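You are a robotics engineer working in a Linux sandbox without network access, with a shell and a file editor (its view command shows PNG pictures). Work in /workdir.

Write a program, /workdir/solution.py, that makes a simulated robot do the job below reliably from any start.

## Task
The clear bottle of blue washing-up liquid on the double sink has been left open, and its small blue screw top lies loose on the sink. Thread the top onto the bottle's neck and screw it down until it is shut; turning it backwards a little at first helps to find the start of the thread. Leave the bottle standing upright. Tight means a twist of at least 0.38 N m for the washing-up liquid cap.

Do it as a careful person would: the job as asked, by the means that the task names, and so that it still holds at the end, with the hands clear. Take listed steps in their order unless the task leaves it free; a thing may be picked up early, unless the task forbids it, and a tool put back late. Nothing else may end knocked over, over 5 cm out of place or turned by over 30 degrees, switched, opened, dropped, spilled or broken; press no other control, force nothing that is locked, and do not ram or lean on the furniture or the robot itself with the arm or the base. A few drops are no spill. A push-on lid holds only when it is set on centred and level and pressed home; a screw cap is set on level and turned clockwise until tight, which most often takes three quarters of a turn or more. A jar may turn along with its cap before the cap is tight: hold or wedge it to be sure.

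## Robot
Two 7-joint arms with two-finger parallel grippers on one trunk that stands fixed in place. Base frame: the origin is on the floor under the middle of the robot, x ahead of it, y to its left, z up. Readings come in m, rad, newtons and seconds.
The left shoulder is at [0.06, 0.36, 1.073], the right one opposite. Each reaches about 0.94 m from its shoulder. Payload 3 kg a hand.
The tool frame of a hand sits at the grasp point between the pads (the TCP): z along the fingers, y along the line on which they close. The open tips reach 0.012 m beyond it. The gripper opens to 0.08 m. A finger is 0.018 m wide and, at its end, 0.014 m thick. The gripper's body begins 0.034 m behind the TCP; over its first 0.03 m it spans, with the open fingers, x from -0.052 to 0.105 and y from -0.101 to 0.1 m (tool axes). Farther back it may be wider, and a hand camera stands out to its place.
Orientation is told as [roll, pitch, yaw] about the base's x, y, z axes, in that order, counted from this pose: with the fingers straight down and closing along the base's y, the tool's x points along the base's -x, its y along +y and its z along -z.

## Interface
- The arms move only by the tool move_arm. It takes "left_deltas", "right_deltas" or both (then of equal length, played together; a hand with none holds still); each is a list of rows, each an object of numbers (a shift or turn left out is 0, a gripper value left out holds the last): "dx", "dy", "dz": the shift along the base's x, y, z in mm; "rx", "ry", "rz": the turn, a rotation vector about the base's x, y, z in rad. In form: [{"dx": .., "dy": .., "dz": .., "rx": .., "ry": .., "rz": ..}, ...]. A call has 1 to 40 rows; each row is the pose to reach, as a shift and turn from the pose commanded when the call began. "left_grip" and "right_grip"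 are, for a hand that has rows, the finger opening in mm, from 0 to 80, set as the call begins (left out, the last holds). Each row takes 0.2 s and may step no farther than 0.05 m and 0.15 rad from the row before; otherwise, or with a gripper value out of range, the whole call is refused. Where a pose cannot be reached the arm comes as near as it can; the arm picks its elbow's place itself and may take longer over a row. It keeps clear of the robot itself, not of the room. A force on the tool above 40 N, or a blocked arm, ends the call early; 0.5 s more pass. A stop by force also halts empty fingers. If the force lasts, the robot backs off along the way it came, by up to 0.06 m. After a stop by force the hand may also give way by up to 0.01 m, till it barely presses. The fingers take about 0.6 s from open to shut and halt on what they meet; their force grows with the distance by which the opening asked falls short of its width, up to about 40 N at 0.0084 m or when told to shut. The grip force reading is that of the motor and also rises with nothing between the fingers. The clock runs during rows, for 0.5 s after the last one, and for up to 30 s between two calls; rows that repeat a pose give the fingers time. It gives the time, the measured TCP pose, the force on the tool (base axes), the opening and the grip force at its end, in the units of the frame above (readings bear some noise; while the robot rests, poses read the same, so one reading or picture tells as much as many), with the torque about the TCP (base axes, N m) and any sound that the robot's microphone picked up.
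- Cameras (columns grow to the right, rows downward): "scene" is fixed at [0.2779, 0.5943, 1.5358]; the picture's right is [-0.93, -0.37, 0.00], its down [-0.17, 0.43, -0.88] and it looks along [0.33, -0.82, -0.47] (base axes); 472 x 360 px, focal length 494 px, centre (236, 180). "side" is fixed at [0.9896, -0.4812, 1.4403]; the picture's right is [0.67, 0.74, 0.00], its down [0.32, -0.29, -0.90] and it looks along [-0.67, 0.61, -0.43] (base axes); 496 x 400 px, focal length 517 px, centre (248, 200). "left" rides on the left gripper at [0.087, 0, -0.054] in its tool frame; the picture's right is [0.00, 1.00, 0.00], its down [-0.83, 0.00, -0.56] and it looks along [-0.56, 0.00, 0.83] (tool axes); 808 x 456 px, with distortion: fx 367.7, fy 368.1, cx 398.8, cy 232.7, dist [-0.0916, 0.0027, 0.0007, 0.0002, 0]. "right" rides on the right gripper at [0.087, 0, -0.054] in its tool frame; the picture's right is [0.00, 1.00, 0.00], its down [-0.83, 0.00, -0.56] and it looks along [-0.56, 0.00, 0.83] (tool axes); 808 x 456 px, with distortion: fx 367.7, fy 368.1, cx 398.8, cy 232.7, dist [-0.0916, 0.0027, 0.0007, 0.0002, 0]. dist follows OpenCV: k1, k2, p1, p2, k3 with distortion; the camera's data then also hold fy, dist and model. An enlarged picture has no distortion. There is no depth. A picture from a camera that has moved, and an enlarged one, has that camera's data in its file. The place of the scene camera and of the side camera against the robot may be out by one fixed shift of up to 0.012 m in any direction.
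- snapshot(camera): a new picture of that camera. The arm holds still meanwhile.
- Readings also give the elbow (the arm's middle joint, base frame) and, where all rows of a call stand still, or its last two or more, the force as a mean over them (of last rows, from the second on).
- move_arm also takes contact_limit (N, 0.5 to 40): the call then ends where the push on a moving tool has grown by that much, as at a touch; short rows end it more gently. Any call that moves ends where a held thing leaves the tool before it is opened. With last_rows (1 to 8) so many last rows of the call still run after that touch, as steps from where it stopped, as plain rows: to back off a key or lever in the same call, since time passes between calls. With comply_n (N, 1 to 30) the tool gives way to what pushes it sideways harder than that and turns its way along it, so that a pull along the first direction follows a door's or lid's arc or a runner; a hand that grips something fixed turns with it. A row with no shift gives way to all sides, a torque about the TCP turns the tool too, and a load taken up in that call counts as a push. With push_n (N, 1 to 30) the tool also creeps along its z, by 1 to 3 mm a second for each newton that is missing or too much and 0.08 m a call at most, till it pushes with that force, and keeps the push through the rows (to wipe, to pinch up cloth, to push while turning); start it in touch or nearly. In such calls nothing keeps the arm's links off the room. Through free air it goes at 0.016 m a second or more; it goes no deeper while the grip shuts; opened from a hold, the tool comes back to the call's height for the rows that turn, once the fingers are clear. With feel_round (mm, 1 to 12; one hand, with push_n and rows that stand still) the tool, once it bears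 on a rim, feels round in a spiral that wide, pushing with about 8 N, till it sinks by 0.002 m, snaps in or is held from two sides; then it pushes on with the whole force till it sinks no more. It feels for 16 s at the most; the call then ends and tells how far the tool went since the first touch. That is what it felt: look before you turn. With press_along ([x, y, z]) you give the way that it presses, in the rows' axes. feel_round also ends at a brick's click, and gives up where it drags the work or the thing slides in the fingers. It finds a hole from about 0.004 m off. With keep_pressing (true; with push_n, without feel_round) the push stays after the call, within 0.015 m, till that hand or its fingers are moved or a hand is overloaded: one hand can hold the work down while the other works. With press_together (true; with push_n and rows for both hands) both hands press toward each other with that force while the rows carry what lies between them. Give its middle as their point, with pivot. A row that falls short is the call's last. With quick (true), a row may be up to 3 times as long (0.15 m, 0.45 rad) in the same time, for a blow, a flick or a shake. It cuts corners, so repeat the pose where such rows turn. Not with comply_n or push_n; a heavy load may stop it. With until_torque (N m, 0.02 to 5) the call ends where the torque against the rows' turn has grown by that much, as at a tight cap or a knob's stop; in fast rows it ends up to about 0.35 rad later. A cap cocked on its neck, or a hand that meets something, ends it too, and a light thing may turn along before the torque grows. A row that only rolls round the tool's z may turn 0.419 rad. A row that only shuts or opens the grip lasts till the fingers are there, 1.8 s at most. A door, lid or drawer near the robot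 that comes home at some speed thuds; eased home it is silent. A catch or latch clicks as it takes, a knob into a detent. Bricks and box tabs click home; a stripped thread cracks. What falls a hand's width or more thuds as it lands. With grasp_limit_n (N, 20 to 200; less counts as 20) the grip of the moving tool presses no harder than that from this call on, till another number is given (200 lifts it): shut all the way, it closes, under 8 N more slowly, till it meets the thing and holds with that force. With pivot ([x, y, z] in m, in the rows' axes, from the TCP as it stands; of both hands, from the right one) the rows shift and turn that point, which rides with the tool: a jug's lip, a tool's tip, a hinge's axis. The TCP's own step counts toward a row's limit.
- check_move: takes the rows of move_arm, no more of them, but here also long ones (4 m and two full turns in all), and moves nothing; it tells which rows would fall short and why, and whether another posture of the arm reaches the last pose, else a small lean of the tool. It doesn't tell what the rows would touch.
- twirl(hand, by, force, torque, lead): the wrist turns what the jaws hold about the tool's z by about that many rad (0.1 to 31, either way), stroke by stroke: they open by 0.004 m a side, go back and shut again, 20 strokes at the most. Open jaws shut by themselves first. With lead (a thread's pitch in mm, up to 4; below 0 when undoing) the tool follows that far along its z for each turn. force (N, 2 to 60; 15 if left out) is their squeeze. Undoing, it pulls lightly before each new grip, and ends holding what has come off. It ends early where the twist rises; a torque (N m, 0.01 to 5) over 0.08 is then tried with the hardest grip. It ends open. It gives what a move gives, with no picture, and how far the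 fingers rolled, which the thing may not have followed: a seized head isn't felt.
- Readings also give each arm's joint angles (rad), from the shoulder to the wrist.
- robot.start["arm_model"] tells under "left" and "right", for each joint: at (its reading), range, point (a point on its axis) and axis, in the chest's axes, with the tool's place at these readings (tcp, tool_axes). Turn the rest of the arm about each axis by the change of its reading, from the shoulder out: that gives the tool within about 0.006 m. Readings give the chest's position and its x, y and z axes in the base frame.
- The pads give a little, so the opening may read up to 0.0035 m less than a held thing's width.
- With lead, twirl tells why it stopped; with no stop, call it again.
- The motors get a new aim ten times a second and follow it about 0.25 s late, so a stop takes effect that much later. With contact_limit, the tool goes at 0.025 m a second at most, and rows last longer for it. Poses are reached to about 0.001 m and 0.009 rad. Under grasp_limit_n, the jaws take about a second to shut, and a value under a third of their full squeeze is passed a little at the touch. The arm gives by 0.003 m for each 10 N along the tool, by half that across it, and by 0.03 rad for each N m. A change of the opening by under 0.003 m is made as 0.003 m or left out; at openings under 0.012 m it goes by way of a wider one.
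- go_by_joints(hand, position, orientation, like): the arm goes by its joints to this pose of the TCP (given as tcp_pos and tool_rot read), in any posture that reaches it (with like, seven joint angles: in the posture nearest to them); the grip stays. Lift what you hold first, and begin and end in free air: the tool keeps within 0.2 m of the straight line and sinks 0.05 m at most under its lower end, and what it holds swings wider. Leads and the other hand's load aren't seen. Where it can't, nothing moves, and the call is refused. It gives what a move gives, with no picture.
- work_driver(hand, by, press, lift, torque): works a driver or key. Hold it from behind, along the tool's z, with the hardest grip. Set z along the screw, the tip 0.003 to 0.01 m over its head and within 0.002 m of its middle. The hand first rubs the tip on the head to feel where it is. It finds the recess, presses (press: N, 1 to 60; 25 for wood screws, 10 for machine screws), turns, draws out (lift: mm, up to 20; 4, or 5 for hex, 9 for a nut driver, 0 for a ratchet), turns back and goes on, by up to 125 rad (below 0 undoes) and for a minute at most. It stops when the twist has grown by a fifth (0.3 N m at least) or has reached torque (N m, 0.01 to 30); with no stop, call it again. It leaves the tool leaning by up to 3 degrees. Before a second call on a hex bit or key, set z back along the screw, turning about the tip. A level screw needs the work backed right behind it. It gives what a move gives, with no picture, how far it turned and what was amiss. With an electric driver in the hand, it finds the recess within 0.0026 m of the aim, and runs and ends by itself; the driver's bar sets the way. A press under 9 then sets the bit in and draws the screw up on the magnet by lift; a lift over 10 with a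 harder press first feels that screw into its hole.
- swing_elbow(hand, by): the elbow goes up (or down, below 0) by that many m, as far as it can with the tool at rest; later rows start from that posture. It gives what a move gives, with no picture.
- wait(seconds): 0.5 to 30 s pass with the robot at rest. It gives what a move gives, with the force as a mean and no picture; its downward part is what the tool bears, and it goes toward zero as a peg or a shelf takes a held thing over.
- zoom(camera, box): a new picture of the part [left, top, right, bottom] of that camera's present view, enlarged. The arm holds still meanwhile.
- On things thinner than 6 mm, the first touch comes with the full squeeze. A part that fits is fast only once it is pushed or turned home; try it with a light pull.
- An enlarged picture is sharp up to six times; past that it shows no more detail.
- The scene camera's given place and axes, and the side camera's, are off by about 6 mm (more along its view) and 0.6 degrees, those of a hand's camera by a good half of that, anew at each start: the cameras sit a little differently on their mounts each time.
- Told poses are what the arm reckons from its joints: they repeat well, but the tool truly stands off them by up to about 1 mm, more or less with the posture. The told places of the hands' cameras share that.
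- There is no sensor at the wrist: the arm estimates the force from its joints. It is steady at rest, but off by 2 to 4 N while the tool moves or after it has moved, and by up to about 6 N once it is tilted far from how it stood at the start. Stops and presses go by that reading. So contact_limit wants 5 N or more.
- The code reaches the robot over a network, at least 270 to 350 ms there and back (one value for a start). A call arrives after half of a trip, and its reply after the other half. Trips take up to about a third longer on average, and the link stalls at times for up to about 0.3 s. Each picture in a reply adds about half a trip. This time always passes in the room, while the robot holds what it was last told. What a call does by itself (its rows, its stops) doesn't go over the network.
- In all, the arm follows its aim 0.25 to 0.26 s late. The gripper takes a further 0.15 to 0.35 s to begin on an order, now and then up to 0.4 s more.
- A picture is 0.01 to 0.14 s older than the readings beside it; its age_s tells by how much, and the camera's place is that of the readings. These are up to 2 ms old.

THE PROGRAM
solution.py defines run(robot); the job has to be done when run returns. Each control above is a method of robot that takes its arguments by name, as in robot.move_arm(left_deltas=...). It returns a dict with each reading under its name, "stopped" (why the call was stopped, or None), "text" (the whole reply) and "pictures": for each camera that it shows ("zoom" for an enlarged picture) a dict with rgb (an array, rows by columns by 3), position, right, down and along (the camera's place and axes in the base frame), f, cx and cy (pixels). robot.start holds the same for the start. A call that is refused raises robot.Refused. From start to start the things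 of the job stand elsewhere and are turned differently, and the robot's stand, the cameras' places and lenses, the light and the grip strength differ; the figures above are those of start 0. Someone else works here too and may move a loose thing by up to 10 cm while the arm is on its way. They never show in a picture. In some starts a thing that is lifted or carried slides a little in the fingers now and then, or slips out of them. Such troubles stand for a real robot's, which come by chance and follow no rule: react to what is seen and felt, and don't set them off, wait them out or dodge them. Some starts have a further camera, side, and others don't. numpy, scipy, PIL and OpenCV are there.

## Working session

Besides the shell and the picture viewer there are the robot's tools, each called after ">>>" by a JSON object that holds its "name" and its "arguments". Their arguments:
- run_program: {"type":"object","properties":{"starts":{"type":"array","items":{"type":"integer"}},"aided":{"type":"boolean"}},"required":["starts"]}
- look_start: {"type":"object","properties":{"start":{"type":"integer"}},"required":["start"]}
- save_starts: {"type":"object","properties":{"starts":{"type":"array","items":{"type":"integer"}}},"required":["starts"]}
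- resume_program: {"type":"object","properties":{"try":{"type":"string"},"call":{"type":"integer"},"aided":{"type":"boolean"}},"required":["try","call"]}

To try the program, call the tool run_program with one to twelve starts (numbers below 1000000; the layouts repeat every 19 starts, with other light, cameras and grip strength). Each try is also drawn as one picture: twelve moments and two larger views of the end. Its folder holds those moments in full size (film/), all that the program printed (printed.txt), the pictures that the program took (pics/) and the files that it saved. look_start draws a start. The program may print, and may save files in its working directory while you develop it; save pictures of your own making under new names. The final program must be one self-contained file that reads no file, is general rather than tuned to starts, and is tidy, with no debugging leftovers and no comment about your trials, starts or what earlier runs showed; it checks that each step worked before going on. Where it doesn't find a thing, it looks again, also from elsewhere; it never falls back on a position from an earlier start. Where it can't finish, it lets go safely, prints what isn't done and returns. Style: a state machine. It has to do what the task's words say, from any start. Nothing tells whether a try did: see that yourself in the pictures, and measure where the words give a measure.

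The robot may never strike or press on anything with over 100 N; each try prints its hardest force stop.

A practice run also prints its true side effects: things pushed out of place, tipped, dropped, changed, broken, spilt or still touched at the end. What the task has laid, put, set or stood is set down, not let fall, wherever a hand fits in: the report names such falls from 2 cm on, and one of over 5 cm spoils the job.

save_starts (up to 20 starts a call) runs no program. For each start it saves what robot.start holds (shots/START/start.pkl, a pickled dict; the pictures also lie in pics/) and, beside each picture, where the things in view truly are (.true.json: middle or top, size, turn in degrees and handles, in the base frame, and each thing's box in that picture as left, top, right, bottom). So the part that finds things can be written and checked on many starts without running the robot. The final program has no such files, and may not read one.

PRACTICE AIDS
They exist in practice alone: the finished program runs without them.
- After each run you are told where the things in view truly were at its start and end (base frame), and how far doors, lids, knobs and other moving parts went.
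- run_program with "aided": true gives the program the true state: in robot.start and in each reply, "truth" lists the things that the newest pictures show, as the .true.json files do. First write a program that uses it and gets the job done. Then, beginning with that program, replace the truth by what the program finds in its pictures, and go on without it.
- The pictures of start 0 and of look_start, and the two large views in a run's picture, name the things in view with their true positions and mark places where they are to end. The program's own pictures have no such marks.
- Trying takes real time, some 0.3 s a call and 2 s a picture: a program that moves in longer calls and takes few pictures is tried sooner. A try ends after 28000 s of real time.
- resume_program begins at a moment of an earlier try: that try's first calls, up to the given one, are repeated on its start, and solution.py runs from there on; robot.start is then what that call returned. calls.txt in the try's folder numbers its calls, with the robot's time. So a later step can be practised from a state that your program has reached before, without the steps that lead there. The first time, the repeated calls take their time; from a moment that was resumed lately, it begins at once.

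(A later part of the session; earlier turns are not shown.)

```bash
cd /workdir && cat build.sh && wc -l src/*.py && cat src/a_head.py src/b_vision.py
```

```text
#!/bin/bash
cd /workdir/src
if [ "$1" = final ]; then cat a_head.py b_vision.py c_plan.py d_arms.py e_job.py | grep -v '# DEV' > ../solution.py
else cat a_head.py b_vision.py c_plan.py d_arms.py e_job.py z_dev.py $2 > ../solution.py; fi
python3 -m py_compile ../solution.py
   84 src/a_head.py
  341 src/b_vision.py
  151 src/c_plan.py
   83 src/d_arms.py
  489 src/e_job.py
   44 src/z_dev.py
 1192 total
"""Screw the blue top onto the bottle of washing-up liquid.

One hand holds the bottle from the side and carries it just above the sink top
to where the other hand can work from above.  That hand picks the cap, sets it
on the neck, finds the thread and turns it tight.  The bottle is then stood
back where it was.  Everything is found with the two hand cameras.
"""
import cv2
import numpy as np
from scipy.optimize import least_squares
from scipy.spatial.transform import Rotation

# The sink (m).  Its own frame starts where the middle lines of the front rim
# and of the divider between the basins meet.
SINK_Z = 0.875
BASINS = ((0.035, 0.445, 0.031, 0.545), (0.032, 0.430, -0.547, -0.031))
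BASIN_CORNER = 0.08
DIVIDER_LENGTH = 0.42
RIM_HALF_LENGTH = 0.36

# The bottle and its cap (m); heights count from the bottle's foot.
BOTTLE_R = 0.032
BOTTLE_H = 0.225
COLLAR_R, COLLAR_TOP, COLLAR_H = 0.0148, 0.206, 0.0022
BAND_R, BAND_Z = 0.0265, 0.171
LIQUID_R, LIQUID_Z = 0.024, 0.022
CAP_R, CAP_H = 0.015, 0.020
CAP_RESTING, CAP_SEATED = 0.212, 0.209    # the cap's lower edge: on the thread's start, and shut
PITCH = 0.004
TIGHT = 0.38                              # N m

# The arms (m).
SHOULDER = np.array([0.06, 0.36, 1.073])
TCP_TO_WRIST, WRIST_OFFSET, WRIST_REACH = 0.207, 0.088, 0.698
CAMERA_MOUNT = np.array([0.087, 0.0, -0.054])

UP = np.array([0.0, 0.0, 1.0])
FINGERS_DOWN = np.diag([-1.0, 1.0, -1.0])
SIDE = {"left": 1.0, "right": -1.0}
OTHER = {"left": "right", "right": "left"}


# ----------------------------------------------------------------- geometry

def turn(vector):
    return Rotation.from_rotvec(vector).as_matrix()


def unit(vector):
    return vector / np.linalg.norm(vector, axis=-1, keepdims=True)


def heading(angle):
    return np.stack([np.cos(angle), np.sin(angle)], axis=-1)


def at_height(xy, z):
    xy = np.asarray(xy, float)[..., :2]
    return np.concatenate([xy, np.broadcast_to(z, xy.shape[:-1])[..., None]], axis=-1)


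def gap(a, b):
    """Distance between two places as seen from above."""
    return np.linalg.norm(np.asarray(a)[..., :2] - np.asarray(b)[..., :2], axis=-1)


def gap_to_line(points, a, b):
    """Distance of points from the stretch a-b as seen from above."""
    points, a, b = (np.asarray(p)[..., :2] for p in (points, a, b))
    share = np.clip((points - a) @ (b - a) / max((b - a) @ (b - a), 1e-12), 0, 1)
    return gap(points, a + share[..., None] * (b - a))


def from_above(yaw):
    """Tool axes with the fingers pointing down."""
    return turn(yaw * UP) @ FINGERS_DOWN


def from_side(angle):
    """Tool axes with the fingers level along a heading and the camera on top."""
    along = at_height(heading(angle), 0.0)
    return np.column_stack([UP, np.cross(along, UP), along])


# ------------------------------------------------------------------- vision

CELL = 0.002
GRID_X = np.arange(0.30, 1.15, CELL)
GRID_Y = np.arange(-0.75, 0.75, CELL)
GRID = np.stack(np.meshgrid(GRID_X, GRID_Y, indexing="ij"), axis=-1)


class View:
    """One picture of a hand's camera, with its model and maps of how blue each pixel is."""

    def __init__(self, picture, tool_pose, offset):
        self.told_axes = np.array([picture[k] for k in ("right", "down", "along")], float)
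        self.offset = np.array(offset)
        self.position = tool_pose[0] + tool_pose[1] @ CAMERA_MOUNT + self.told_axes.T @ offset[:3]
        self.axes = turn(offset[3:]).T @ self.told_axes
        self.focal = np.array([picture["f"], picture.get("fy", picture["f"])])
        self.middle = np.array([picture["cx"], picture["cy"]]) - 0.5
        self.dist = picture.get("dist", np.zeros(5))
        rgb = cv2.GaussianBlur(np.asarray(picture["rgb"], np.float32), (0, 0), 0.8)
        self.grey = np.log(rgb.mean(axis=2) + 10)
        sparse = rgb[::4, ::4] + 5
        rgb /= np.clip(np.median(sparse / sparse[..., 1:2], axis=(0, 1)), 0.75, 1.3)
        self.blue = np.maximum((rgb[..., 2] - rgb[..., :2].max(axis=2)) / (rgb[..., 2] + 12), 0)
        self.tint = rgb[..., 2] - rgb[..., :2].mean(axis=2)

    def project(self, points):
        """Pixels of points in the base frame; far outside for what is out of sight."""
        local = (points - self.position) @ self.axes.T
        depth = np.maximum(local[..., 2], 1e-6)
        x, y = local[..., 0] / depth, local[..., 1] / depth
        r2 = np.minimum(x * x + y * y, 3.0)
        k1, k2, p1, p2, k3 = self.dist
        gain = 1 + r2 * (k1 + r2 * (k2 + r2 * k3))
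        bent = np.stack([x * gain + 2 * p1 * x * y + p2 * (r2 + 2 * x * x),
                         y * gain + 2 * p2 * x * y + p1 * (r2 + 2 * y * y)], axis=-1)
        return np.where((r2 < 3.0)[..., None], self.middle + self.focal * bent, -1e3)

    def sample(self, image, pixels, outside=0.0):
        pixels = pixels.astype(np.float32)
        return cv2.remap(image, pixels[..., 0], pixels[..., 1], cv2.INTER_LINEAR,
                         borderValue=outside)

    def plan(self, image, z, outside=0.0):
        """The picture laid flat on the level plane at height z."""
        return self.sample(image, self.project(at_height(GRID, z)), outside)


def mean_round(plan, inner, outer):
    """Mean of a plan over an annulus about each cell."""
    reach = int(outer / CELL) + 2
    radius = CELL * np.hypot(*np.mgrid[-reach:reach + 1, -reach:reach + 1])
    kernel = np.clip(np.minimum(radius - inner, outer - radius) / CELL + 0.5, 0, 1)
    return cv2.filter2D(plan, -1, kernel / kernel.sum())


def hoop_score(view, radius, z):
    """How much each cell looks like the middle of a thin blue level hoop."""
    plan = view.plan(view.blue, z)
    on = mean_round(plan, radius - 0.002, radius + 0.002)
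    inside = mean_round(plan, radius - 0.011, radius - 0.006)
    outside = mean_round(plan, radius + 0.005, radius + 0.009)
    return on - 0.5 * (inside + outside)


def spread(score, reach):
    size = 2 * int(reach / CELL) + 1
    return cv2.dilate(score, cv2.getStructuringElement(cv2.MORPH_ELLIPSE, (size, size)))


def basin_outline():
    """Points along both basins' edges with their normals, in the sink's frame."""
    points, normals = [], []
    for x0, x1, y0, y1 in BASINS:
        x0, x1, y0, y1 = np.array([x0, x1, y0, y1]) + BASIN_CORNER * np.array([1, -1, 1, -1])
        corners = np.array([(x1, y1), (x0, y1), (x0, y0), (x1, y0)])
        for k, corner in enumerate(corners):
            arc = heading(np.linspace(k, k + 1, 30) * np.pi / 2)
            side = np.linspace(corner, corners[(k + 1) % 4], 80)
            normals += [arc, np.tile(arc[-1], (len(side), 1))]
            points += [corner + BASIN_CORNER * arc, side + BASIN_CORNER * arc[-1]]
    return np.concatenate(points), np.concatenate(normals)


def find_sink(views):
    """Origin and yaw of the sink's frame from the basins' edges, or None."""
    edges = np.zeros(GRID.shape, np.float32)
    for view in views:
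        plan = cv2.GaussianBlur(view.plan(view.grey, SINK_Z, np.nan), (0, 0), 0.8)
        slope = np.nan_to_num(np.gradient(plan))
        slope = slope[0] + 1j * slope[1]
        doubled = slope ** 2 / (np.abs(slope) * (np.abs(slope) + 0.03) + 1e-9)
        edges += np.stack([doubled.real, doubled.imag], axis=-1)
    edges = cv2.GaussianBlur(edges, (0, 0), 1.5) / len(views)
    pad = 100
    edges = cv2.copyMakeBorder(edges, pad, pad, pad, pad, cv2.BORDER_CONSTANT)
    points, normals = basin_outline()
    best = (0.0, None)
    for yaw in np.linspace(-0.2, 0.2, 41):
        spin = turn(yaw * UP)[:2, :2]
        cells = np.round(points @ spin.T / CELL).astype(int)
        low = cells.min(axis=0)
        angle = 2 * (np.arctan2(normals[:, 1], normals[:, 0]) + yaw)
        template = np.zeros((*(cells.max(axis=0) - low + 1), 2), np.float32)
        template[tuple((cells - low).T)] = heading(angle) / len(points)
        match = cv2.matchTemplate(edges, template, cv2.TM_CCORR)
        cell = np.array(np.unravel_index(match.argmax(), match.shape))
        if match.max() > best[0]:
            best = (match.max(), (GRID[0, 0] + CELL * (cell - pad - low), yaw))
    find_sink.score = best[0]  # DEV
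    return best[1] if best[0] > 0.1 else None


class Outline:
    """The outline of a blue cylinder in a view, fitted to the edges found there."""

    def __init__(self, view, radius, height, with_foot=True):
        self.view, self.radius, self.height, self.with_foot = view, radius, height, with_foot

    def rim_points(self, top, axes):
        """Points on the outline and a step along it, both in the cylinder's frame."""
        eye = (self.view.position - top) @ axes
        toward = np.arctan2(eye[1], eye[0])
        half = np.arccos(min(self.radius / np.hypot(eye[0], eye[1]), 1.0))
        arcs = [(np.linspace(half, 2 * np.pi - half, 40), 0.0)]
        if self.with_foot:
            arcs.append((np.linspace(-half, half, 34), -self.height))
        points, steps = [], []
        for angles, z in arcs:
            points.append(at_height(self.radius * heading(toward + angles), z))
            steps.append(at_height(heading(toward + angles + np.pi / 2), 0.0))
        depths = np.arange(0.002, self.height - 0.003, 0.002)
        for sign in (1, -1):
            edge = self.radius * heading(toward + sign * half)
            points.append(at_height(np.tile(edge, (len(depths), 1)), -depths))
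            steps.append(np.tile(sign * UP, (len(depths), 1)))
        return np.concatenate(points), 1e-4 * np.concatenate(steps)

    def edges(self, pixels, normals, reach):
        """How far along each normal the blue ends, and where it clearly does."""
        def across(image, offsets, outside):
            return self.view.sample(image, pixels[:, None] + offsets[..., None] * normals[:, None],
                                    outside)

        offsets = reach / 12 * np.arange(-16, 17)
        lines = across(self.view.blue, offsets, np.nan)
        fall = np.nan_to_num(lines[:, :-8] - lines[:, 8:])
        weight = np.maximum(fall - 0.7 * fall.max(axis=1, keepdims=True), 0)
        weight *= np.abs(np.arange(25) - fall.argmax(axis=1)[:, None]) <= 6
        found = weight @ offsets[4:-4] / (weight.sum(axis=1) + 1e-9)
        # The tint mixes linearly under blur, so its halfway point is the true edge.
        for _ in range(2):
            lines = across(self.view.tint, found[:, None] + np.linspace(-2.5, 2.5, 11), 0.0)
            inside = (lines - lines[:, -1:]) / np.maximum(lines[:, :1] - lines[:, -1:], 1.0)
            found += np.clip(np.clip(inside, 0, 1)[:, 1:-1].sum(axis=1) / 2 - 2.25, -2, 2)
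        return found, fall.max(axis=1) > 0.14

    def fit(self, pose_of, start, spreads, reaches=(0.005, 0.003, 0.002)):
        """Fit the values that pose_of turns into (top's middle, axes).

        Returns them with the share of the outline that lies on an edge.
        """
        start = np.array(start, float)
        values, share = start, 0.0

        def pixels_of(guess, points):
            top, axes = pose_of(guess)
            return self.view.project(top + points @ axes.T)

        for reach in reaches:
            top, axes = pose_of(values)
            scale = self.view.focal[0] / np.linalg.norm(top - self.view.position)
            points, steps = self.rim_points(top, axes)
            pixels = pixels_of(values, points)
            along = pixels_of(values, points + steps) - pixels + 1e-9
            normals = unit(np.column_stack([-along[:, 1], along[:, 0]]))
            found, clear = self.edges(pixels, normals, max(reach * scale, 4.0))
            if clear.sum() < 12:
                return values, 0.0
            target = (pixels + found[:, None] * normals)[clear]
            noise = max(0.0002 * scale, 0.35)

            def misfit(guess):
                miss = ((pixels_of(guess, points[clear]) - target) * normals[clear]).sum(axis=1)
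                return np.concatenate([miss / noise, (guess - start) / spreads])

            result = least_squares(misfit, values, loss="soft_l1", x_scale=spreads)
            values = result.x
            share = (np.abs(result.fun[:clear.sum()]) < 2.5).sum() / len(points)
        return values, share

    def fit_upright(self, top):
        return self.fit(lambda p: (p, np.eye(3)), top, np.full(3, 0.01))


def bottle_body_score(view):
    """How much each cell looks like a place of the bottle's label band and liquid."""
    liquid = mean_round(view.plan(view.blue, SINK_Z + LIQUID_Z), -1.0, LIQUID_R)
    band = hoop_score(view, BAND_R, SINK_Z + BAND_Z)
    return spread(band, 0.008) + 0.3 * spread(np.minimum(liquid, 0.5), 0.008)


def find_bottle(view, near=None):
    """Middle of the top of the blue collar under the standing bottle's neck, or None.

    Near a given place the collar alone will do, without the rest of the bottle in view.
    """
    z = SINK_Z + COLLAR_TOP
    collar = hoop_score(view, COLLAR_R - 0.002, z - COLLAR_H / 2)
    body = bottle_body_score(view) if near is None else 0.15 * (gap(GRID, near) < 0.02)
    score = np.where((collar > 0.08) & (body > 0.08), collar + body, 0.0)
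    outline = Outline(view, COLLAR_R, COLLAR_H)
    for _ in range(3):
        cell = np.unravel_index(score.argmax(), score.shape)
        if score[cell] < 0.25:
            break
        top, share = outline.fit_upright(at_height(GRID[cell], z))
        find_bottle.info = (collar[cell], body[cell], share, top[2] - z)  # DEV
        if share > 0.6 and abs(top[2] - z) < 0.008 + 0.09 * abs(view.position[2] - z):
            return top
        score[gap(GRID, GRID[cell]) < 0.02] = 0.0
    return None


def behind_bottle(view, points, bottle):
    """Whether the bottle stands in the line of sight to each point."""
    heights = SINK_Z + np.linspace(-0.02, COLLAR_TOP, 16)
    share = (heights - points[:, None, 2]) / (view.position[2] - points[:, None, 2])
    sight = points[:, None] + share[..., None] * (view.position - points[:, None])
    return ((gap(sight, bottle) < BOTTLE_R + 0.004) & (share < 1)).any(axis=1)


def find_cap(view, bottle, z=SINK_Z + CAP_H):
    """Middle of the top of the cap that stands with its top at height z, or None."""
    disc = mean_round(view.plan(view.blue, z), -1.0, CAP_R - 0.003)
    places, score = at_height(GRID[disc > 0.3], z), disc[disc > 0.3]
    if bottle is not None:
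        free = ~behind_bottle(view, places, bottle)
        places, score = places[free], score[free]
    if not len(places):
        return None
    # Steel mirrors the cap on the side toward the camera, so only the far side counts.
    away = np.arctan2(*(places - view.position)[:, 1::-1].T)
    around = heading(away[:, None] + np.linspace(-1.7, 1.7, 13)) * (CAP_R + 0.005)
    around = view.project(places[:, None] + at_height(around, 0.0))
    score = score - view.sample(view.blue, around, 0.5).mean(axis=1)
    outline = Outline(view, CAP_R, CAP_H, with_foot=False)
    for _ in range(3):
        best = score.argmax()
        if score[best] < 0.2:
            break
        top, share = outline.fit_upright(places[best])
        find_cap.info = (score[best], share, top[2] - z)  # DEV
        if share > 0.55 and abs(top[2] - z) < 0.008 + 0.09 * (view.position[2] - z):
            return top
        score = np.where(gap(places, places[best]) < 0.02, 0.0, score)
    return None


def find_capped_bottle(view):
    """The same point as find_bottle gives, for the bottle with its cap on, or None."""
    top = find_cap(view, None, SINK_Z + CAP_SEATED + CAP_H)
    return None if top is None else top - (CAP_SEATED + CAP_H - COLLAR_TOP) * UP


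def find_held_cap(view, tcp, axes, guess):
    """The held cap's (x, y, z of its top, lean about y) in the tool's frame, or None."""
    def pose_of(values):
        return tcp + axes @ values[:3], axes @ turn([0.0, values[3], 0.0]) @ FINGERS_DOWN

    def fit(sunk, lean, lean_spread):
        return outline.fit(pose_of, guess + [0, 0, sunk, lean], np.array([0.01, 0.005, 0.01, lean_spread]),
                           (0.006, 0.004, 0.002, 0.0015))

    outline = Outline(view, CAP_R, CAP_H)
    values, share = max((fit(sunk, 0, 0.004) for sunk in (0, 0.006)), key=lambda found: found[1])
    for lean in (0, 0.3, -0.3):
        leaning = fit(0.003, lean, 0.2)
        if leaning[1] > share + 0.1:
            values, share = leaning
    find_held_cap.info = share  # DEV
    return values if share > 0.55 else None


class Tracker:
    """Kalman filter for the collar's and the cap's places and the cameras' mounting errors."""

    SLOTS = {"left": slice(0, 6), "right": slice(6, 12),
             "bottle": slice(12, 15), "cap": slice(15, 18)}

    def __init__(self):
        mount = [0.003, 0.003, 0.006] + [0.006] * 3
        self.state = np.zeros(18)
        self.cov = np.diag(np.array(mount * 2 + [1.0] * 6) ** 2)
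        self.known = set()

    def __getitem__(self, name):
        return self.state[self.SLOTS[name]].copy()

    def doubt(self, thing):
        slot = self.SLOTS[thing]
        return np.sqrt(np.trace(self.cov[slot, slot][:2, :2]))

    def expect(self, thing, place, spread_xy, spread_z=0.001):
        """Drop what was known of a thing's place and begin anew from this one."""
        slot = self.SLOTS[thing]
        self.cov[slot, :] = self.cov[:, slot] = 0.0
        self.cov[slot, slot] = np.diag(np.array([spread_xy, spread_xy, spread_z]) ** 2)
        self.state[slot] = place
        self.known.add(thing)

    def update(self, thing, hand, view, point, z):
        """Take in a sighting of a thing that belongs at height z; True if it is a new place."""
        ray = point - view.position
        distance = np.linalg.norm(ray)
        along = np.outer(ray, ray) / distance ** 2
        across = 0.0007 + 0.002 * distance
        depth = 0.001 + 35 * distance ** 2 / view.focal[0]
        noise = across ** 2 * (np.eye(3) - along) + depth ** 2 * along
        lever = np.cross(view.told_axes @ ray, np.eye(3))
        mount = -view.told_axes.T @ np.hstack([np.eye(3), lever])
        model = np.zeros((3, 18))
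        model[:, self.SLOTS[hand]] = mount
        model[:, self.SLOTS[thing]] = np.eye(3)
        seen = point + mount @ view.offset

        def surprise():
            return seen - model @ self.state, model @ self.cov @ model.T + noise

        miss, cov = surprise()
        moved = thing not in self.known or miss @ np.linalg.solve(cov, miss) > 25
        self.nis = miss @ np.linalg.solve(cov, miss)  # DEV
        if moved:
            self.expect(thing, at_height(point, z), 0.1)
            miss, cov = surprise()
        gain = self.cov @ model.T @ np.linalg.inv(cov)
        self.state += gain @ miss
        self.cov -= gain @ cov @ gain.T
        return bool(moved)
```

```bash
cd /workdir && cat src/c_plan.py src/d_arms.py
```

```text
# ----------------------------------------------------------------- planning

HOLD_Z = SINK_Z + 0.118       # where the bottle is held
HOLD_SHORT = 0.003            # the TCP stays this far short of the bottle's axis
PICK_Z = SINK_Z + 0.0145      # the fingertips just clear the sink
OVER_Z = SINK_Z + BOTTLE_H + 0.045


class Sink:
    """Where the sink's flat top runs: a T of the front rim and the divider."""

    def __init__(self, origin, yaw):
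        self.origin, self.yaw = origin, yaw
        self.axes = turn(yaw * UP)[:2, :2]
        rim = np.arange(-RIM_HALF_LENGTH, RIM_HALF_LENGTH, 0.01)
        divider = np.arange(0.01, DIVIDER_LENGTH, 0.01)
        self.places = [self.place(0, y) for y in rim] + [self.place(x, 0) for x in divider]

    def place(self, x, y):
        return self.origin + self.axes @ (x, y)

    def local(self, place):
        return (place[:2] - self.origin) @ self.axes

    def route(self, start, goal):
        """Corners of the way between two places that stays over the flat top."""
        ends = np.array([self.local(start), self.local(goal)])
        straight = (ends[:, 0] < 0.035).all() or (abs(ends[:, 1]) < 0.04).all()
        return [start[:2]] + ([] if straight else [self.place(0.01, 0)]) + [goal[:2]]


def route_length(route):
    return sum(gap(a, b) for a, b in zip(route, route[1:]))


def shoulder(hand):
    return SHOULDER * (1, SIDE[hand], 1)


def wrist(hand, tcp, axes):
    """About where the wrist's middle lies for this pose of the tool."""
    root = tcp - TCP_TO_WRIST * axes[:, 2]
    inward = shoulder(hand) - root
    return root + WRIST_OFFSET * unit(inward - (inward @ axes[:, 2]) * axes[:, 2])


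def reaches(hand, tcp, axes):
    return np.linalg.norm(wrist(hand, tcp, axes) - shoulder(hand)) < WRIST_REACH


def within_reach(hand, tcp, axes):
    """The position, drawn toward the shoulder as far as the arm's reach asks."""
    tcp = np.array(tcp)
    for _ in range(100):
        if reaches(hand, tcp, axes):
            break
        tcp[:2] += 0.005 * unit((shoulder(hand) - tcp)[:2])
    return tcp


def hold_pose(hand, sink, bottle, back=0.0, up=0.0):
    """Pose that holds the bottle from the side, as square to the divider as reach allows."""
    for slant in np.radians([90, 80, 70, 60, 50, 40, 30]):
        axes = from_side(sink.yaw - SIDE[hand] * slant)
        tcp = at_height(bottle, HOLD_Z) - HOLD_SHORT * axes[:, 2]
        if reaches(hand, tcp, axes) and abs(sink.local(wrist(hand, tcp, axes))[1]) < 0.42:
            return tcp - back * axes[:, 2] + up * UP, axes
    return None


def room_for_pick(hand, tcp, axes, things, radius):
    """Least gap between upright things and an arm that comes down to this pose."""
    least = np.inf
    for place in (tcp, within_reach(hand, at_height(tcp, OVER_Z), axes)):
        forward = unit(axes[:2, 0])
        local = (things[:, :2] - place[:2]) @ np.array([forward, (-forward[1], forward[0])]).T
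        for low, high in (((-0.052, -0.104), (0.04, 0.104)), ((0.0, -0.03), (0.11, 0.03))):
            least = min(least, gap(local, np.clip(local, low, high)).min())
        middle = wrist(hand, place, axes)
        least = min(least, gap_to_line(things, middle, shoulder(hand)).min() - 0.11)
    return least - radius


def plan_pick(hand, cap, bottle):
    """The best pose for picking the cap beside the bottle, with its cost, or None."""
    options = []
    outward = np.arctan2(*(cap - shoulder(hand))[1::-1])
    upright = [(yaw, 0.0) for yaw in np.arange(-1.2, 1.21, 0.15)]
    for yaw, lean in upright + [(outward, 0.15), (outward, 0.3)]:
        axes = from_above(yaw) @ turn([0.0, -lean, 0.0])
        tcp = at_height(cap, PICK_Z + 0.007 * lean)
        if not reaches(hand, tcp + 0.05 * UP, axes):
            continue
        room = room_for_pick(hand, tcp, axes, bottle[None], BOTTLE_R)
        if room > 0.009:
            cost = 0.01 * abs(yaw) + (1 + lean) * (lean > 0) - min(room, 0.04)
            options.append((cost, tcp, axes))
    return min(options, key=lambda option: option[0], default=None)


def plan_parking(holder, sink, cap, bottle):
    """The nearest place for the bottle that frees the cap, with its cost, or None."""
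    keep_off = min(BOTTLE_R + CAP_R + 0.012, gap(cap, bottle) - 0.002)
    options = []
    for place in sink.places:
        route = sink.route(bottle, place)
        if min(gap_to_line(cap, a, b) for a, b in zip(route, route[1:])) < keep_off:
            continue
        if any(hold_pose(holder, sink, corner) is None for corner in route):
            continue
        pick = plan_pick(OTHER[holder], cap, place)
        if pick and room_for_pick(OTHER[holder], *pick[1:], place[None], BOTTLE_R) > 0.03:
            options.append((pick[0] + 0.1 + route_length(route), place))
    return min(options, key=lambda option: option[0], default=None)


def plan_work_place(holder, sink, bottle):
    """The nearest place on the flat top where one hand holds and the other screws."""
    square = from_side(sink.yaw - SIDE[holder] * np.pi / 2)
    options = []
    for place in sink.places:
        hold = hold_pose(holder, sink, place)
        if (hold and np.allclose(hold[1], square) and
                reaches(OTHER[holder], at_height(place, OVER_Z + 0.05), FINGERS_DOWN)):
            options.append((route_length(sink.route(bottle, place)), place))
    return min(options, key=lambda option: option[0], default=(0, None))[1]


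def plan_lay_down(hand, sink, bottle):
    """A place on the rim, well away from the bottle, where this hand can stand the cap."""
    options = [(gap(place, bottle), place) for place in sink.places
               if gap(place, bottle) > 0.18 and abs(sink.local(place)[0]) < 0.005 and
               SIDE[hand] * (sink.local(place) - sink.local(bottle))[1] > 0 and
               reaches(hand, at_height(place, OVER_Z), FINGERS_DOWN)]
    return min(options, key=lambda option: option[0], default=(0, None))[1]


def can_hold(holder, sink, bottle):
    return bool(hold_pose(holder, sink, bottle)) and plan_work_place(holder, sink, bottle) is not None


def choose_holder(sink, cap, bottle):
    """The hand that holds the bottle in the easiest plan, or None if there is no plan."""
    options = []
    for holder in SIDE:
        if can_hold(holder, sink, bottle):
            plans = plan_pick(OTHER[holder], cap, bottle), plan_parking(holder, sink, cap, bottle)
            options += [(plan[0] - 0.02 * SIDE[holder], holder) for plan in plans if plan]
    return min(options, default=(0, None))[1]


# ------------------------------------------------------------------- motion

class Setback(Exception):
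    """A step did not work; the job backs off, looks again and goes on from there."""


def row(shift=(0, 0, 0), spin=(0, 0, 0)):
    values = [1000 * v for v in shift] + list(spin)
    return {key: float(v) for key, v in zip(("dx", "dy", "dz", "rx", "ry", "rz"), values)}


class Arms:
    """The robot's calls, with the newest readings kept."""

    def __init__(self, robot):
        self.robot = robot
        self.now = robot.start

    def pose(self, hand):
        tilt = Rotation.from_euler("xyz", self.now[hand + "_tool_rot"]).as_matrix()
        return np.array(self.now[hand + "_tcp_pos"]), tilt @ FINGERS_DOWN

    def width(self, hand):
        return self.now[hand + "_width"]

    def play(self, hand, rows, grip=None, **options):
        """Play rows for one hand; returns why they were cut short, or None."""
        options[hand + "_deltas"] = rows
        if grip is not None:
            options[hand + "_grip"] = 1000 * grip
        self.now = self.robot.move_arm(**options)
        return self.now["stopped"]

    def grip(self, hand, opening):
        self.play(hand, [row()], opening)

    def twirl(self, hand, angle, lead):
        self.now = self.robot.twirl(hand=hand, by=angle, force=40, lead=1000 * lead)

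    def move(self, hand, tcp, axes=None, step=0.04, **options):
        """Go straight to a pose, easing in and out; returns why it stopped short, or None."""
        start, start_axes = self.pose(hand)
        spin = np.zeros(3)
        if axes is not None:
            spin = Rotation.from_matrix(axes @ start_axes.T).as_rotvec()
        steps = max(np.linalg.norm(tcp - start) / step, np.linalg.norm(spin) / 0.14)
        count = int(np.ceil(1.5 * steps + 1e-6))
        if count > 40:
            halfway = (start + tcp) / 2, turn(spin / 2) @ start_axes
            return (self.move(hand, *halfway, step, **options) or
                    self.move(hand, tcp, axes, step, **options))
        shares = np.arange(1, count + 1) / count
        shares = shares ** 2 * (3 - 2 * shares)
        return self.play(hand, [row(s * (tcp - start), s * spin) for s in shares], **options)

    def go(self, hand, tcp, axes=None, slack=0.004, **options):
        """Move through free air and make sure of having arrived."""
        for _ in range(3):
            stopped = self.move(hand, tcp, axes, **options)
            if stopped:
                raise Setback(f"the {hand} arm {stopped}")
            if np.linalg.norm(self.pose(hand)[0] - tcp) < slack:
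                return
        raise Setback(f"the {hand} arm fell short of its aim")

    def touch(self, hand, shift, limit=6):
        """Move slowly by a shift; True if something was met on the way."""
        count = int(np.linalg.norm(shift) / 0.002) + 1
        rows = [row(shift * (k + 1) / count) for k in range(min(count, 40))]
        return bool(self.play(hand, rows, contact_limit=limit))

    def screw(self, hand, angle, step, axis_at=None, lead=0.0, **options):
        """Turn clockwise about an upright axis; returns the angle gone and whether it stopped."""
        before = self.pose(hand)
        angles = np.linspace(0, angle, int(abs(angle) / step) + 2)[1:]
        if axis_at is not None:
            options["pivot"] = [float(v) for v in axis_at - before[0]]
        rows = [row(-UP * lead * a / (2 * np.pi), -UP * a) for a in angles]
        stopped = self.play(hand, rows, **options)
        gone = Rotation.from_matrix(self.pose(hand)[1] @ before[1].T).as_rotvec()
        return -gone[2], bool(stopped)
```

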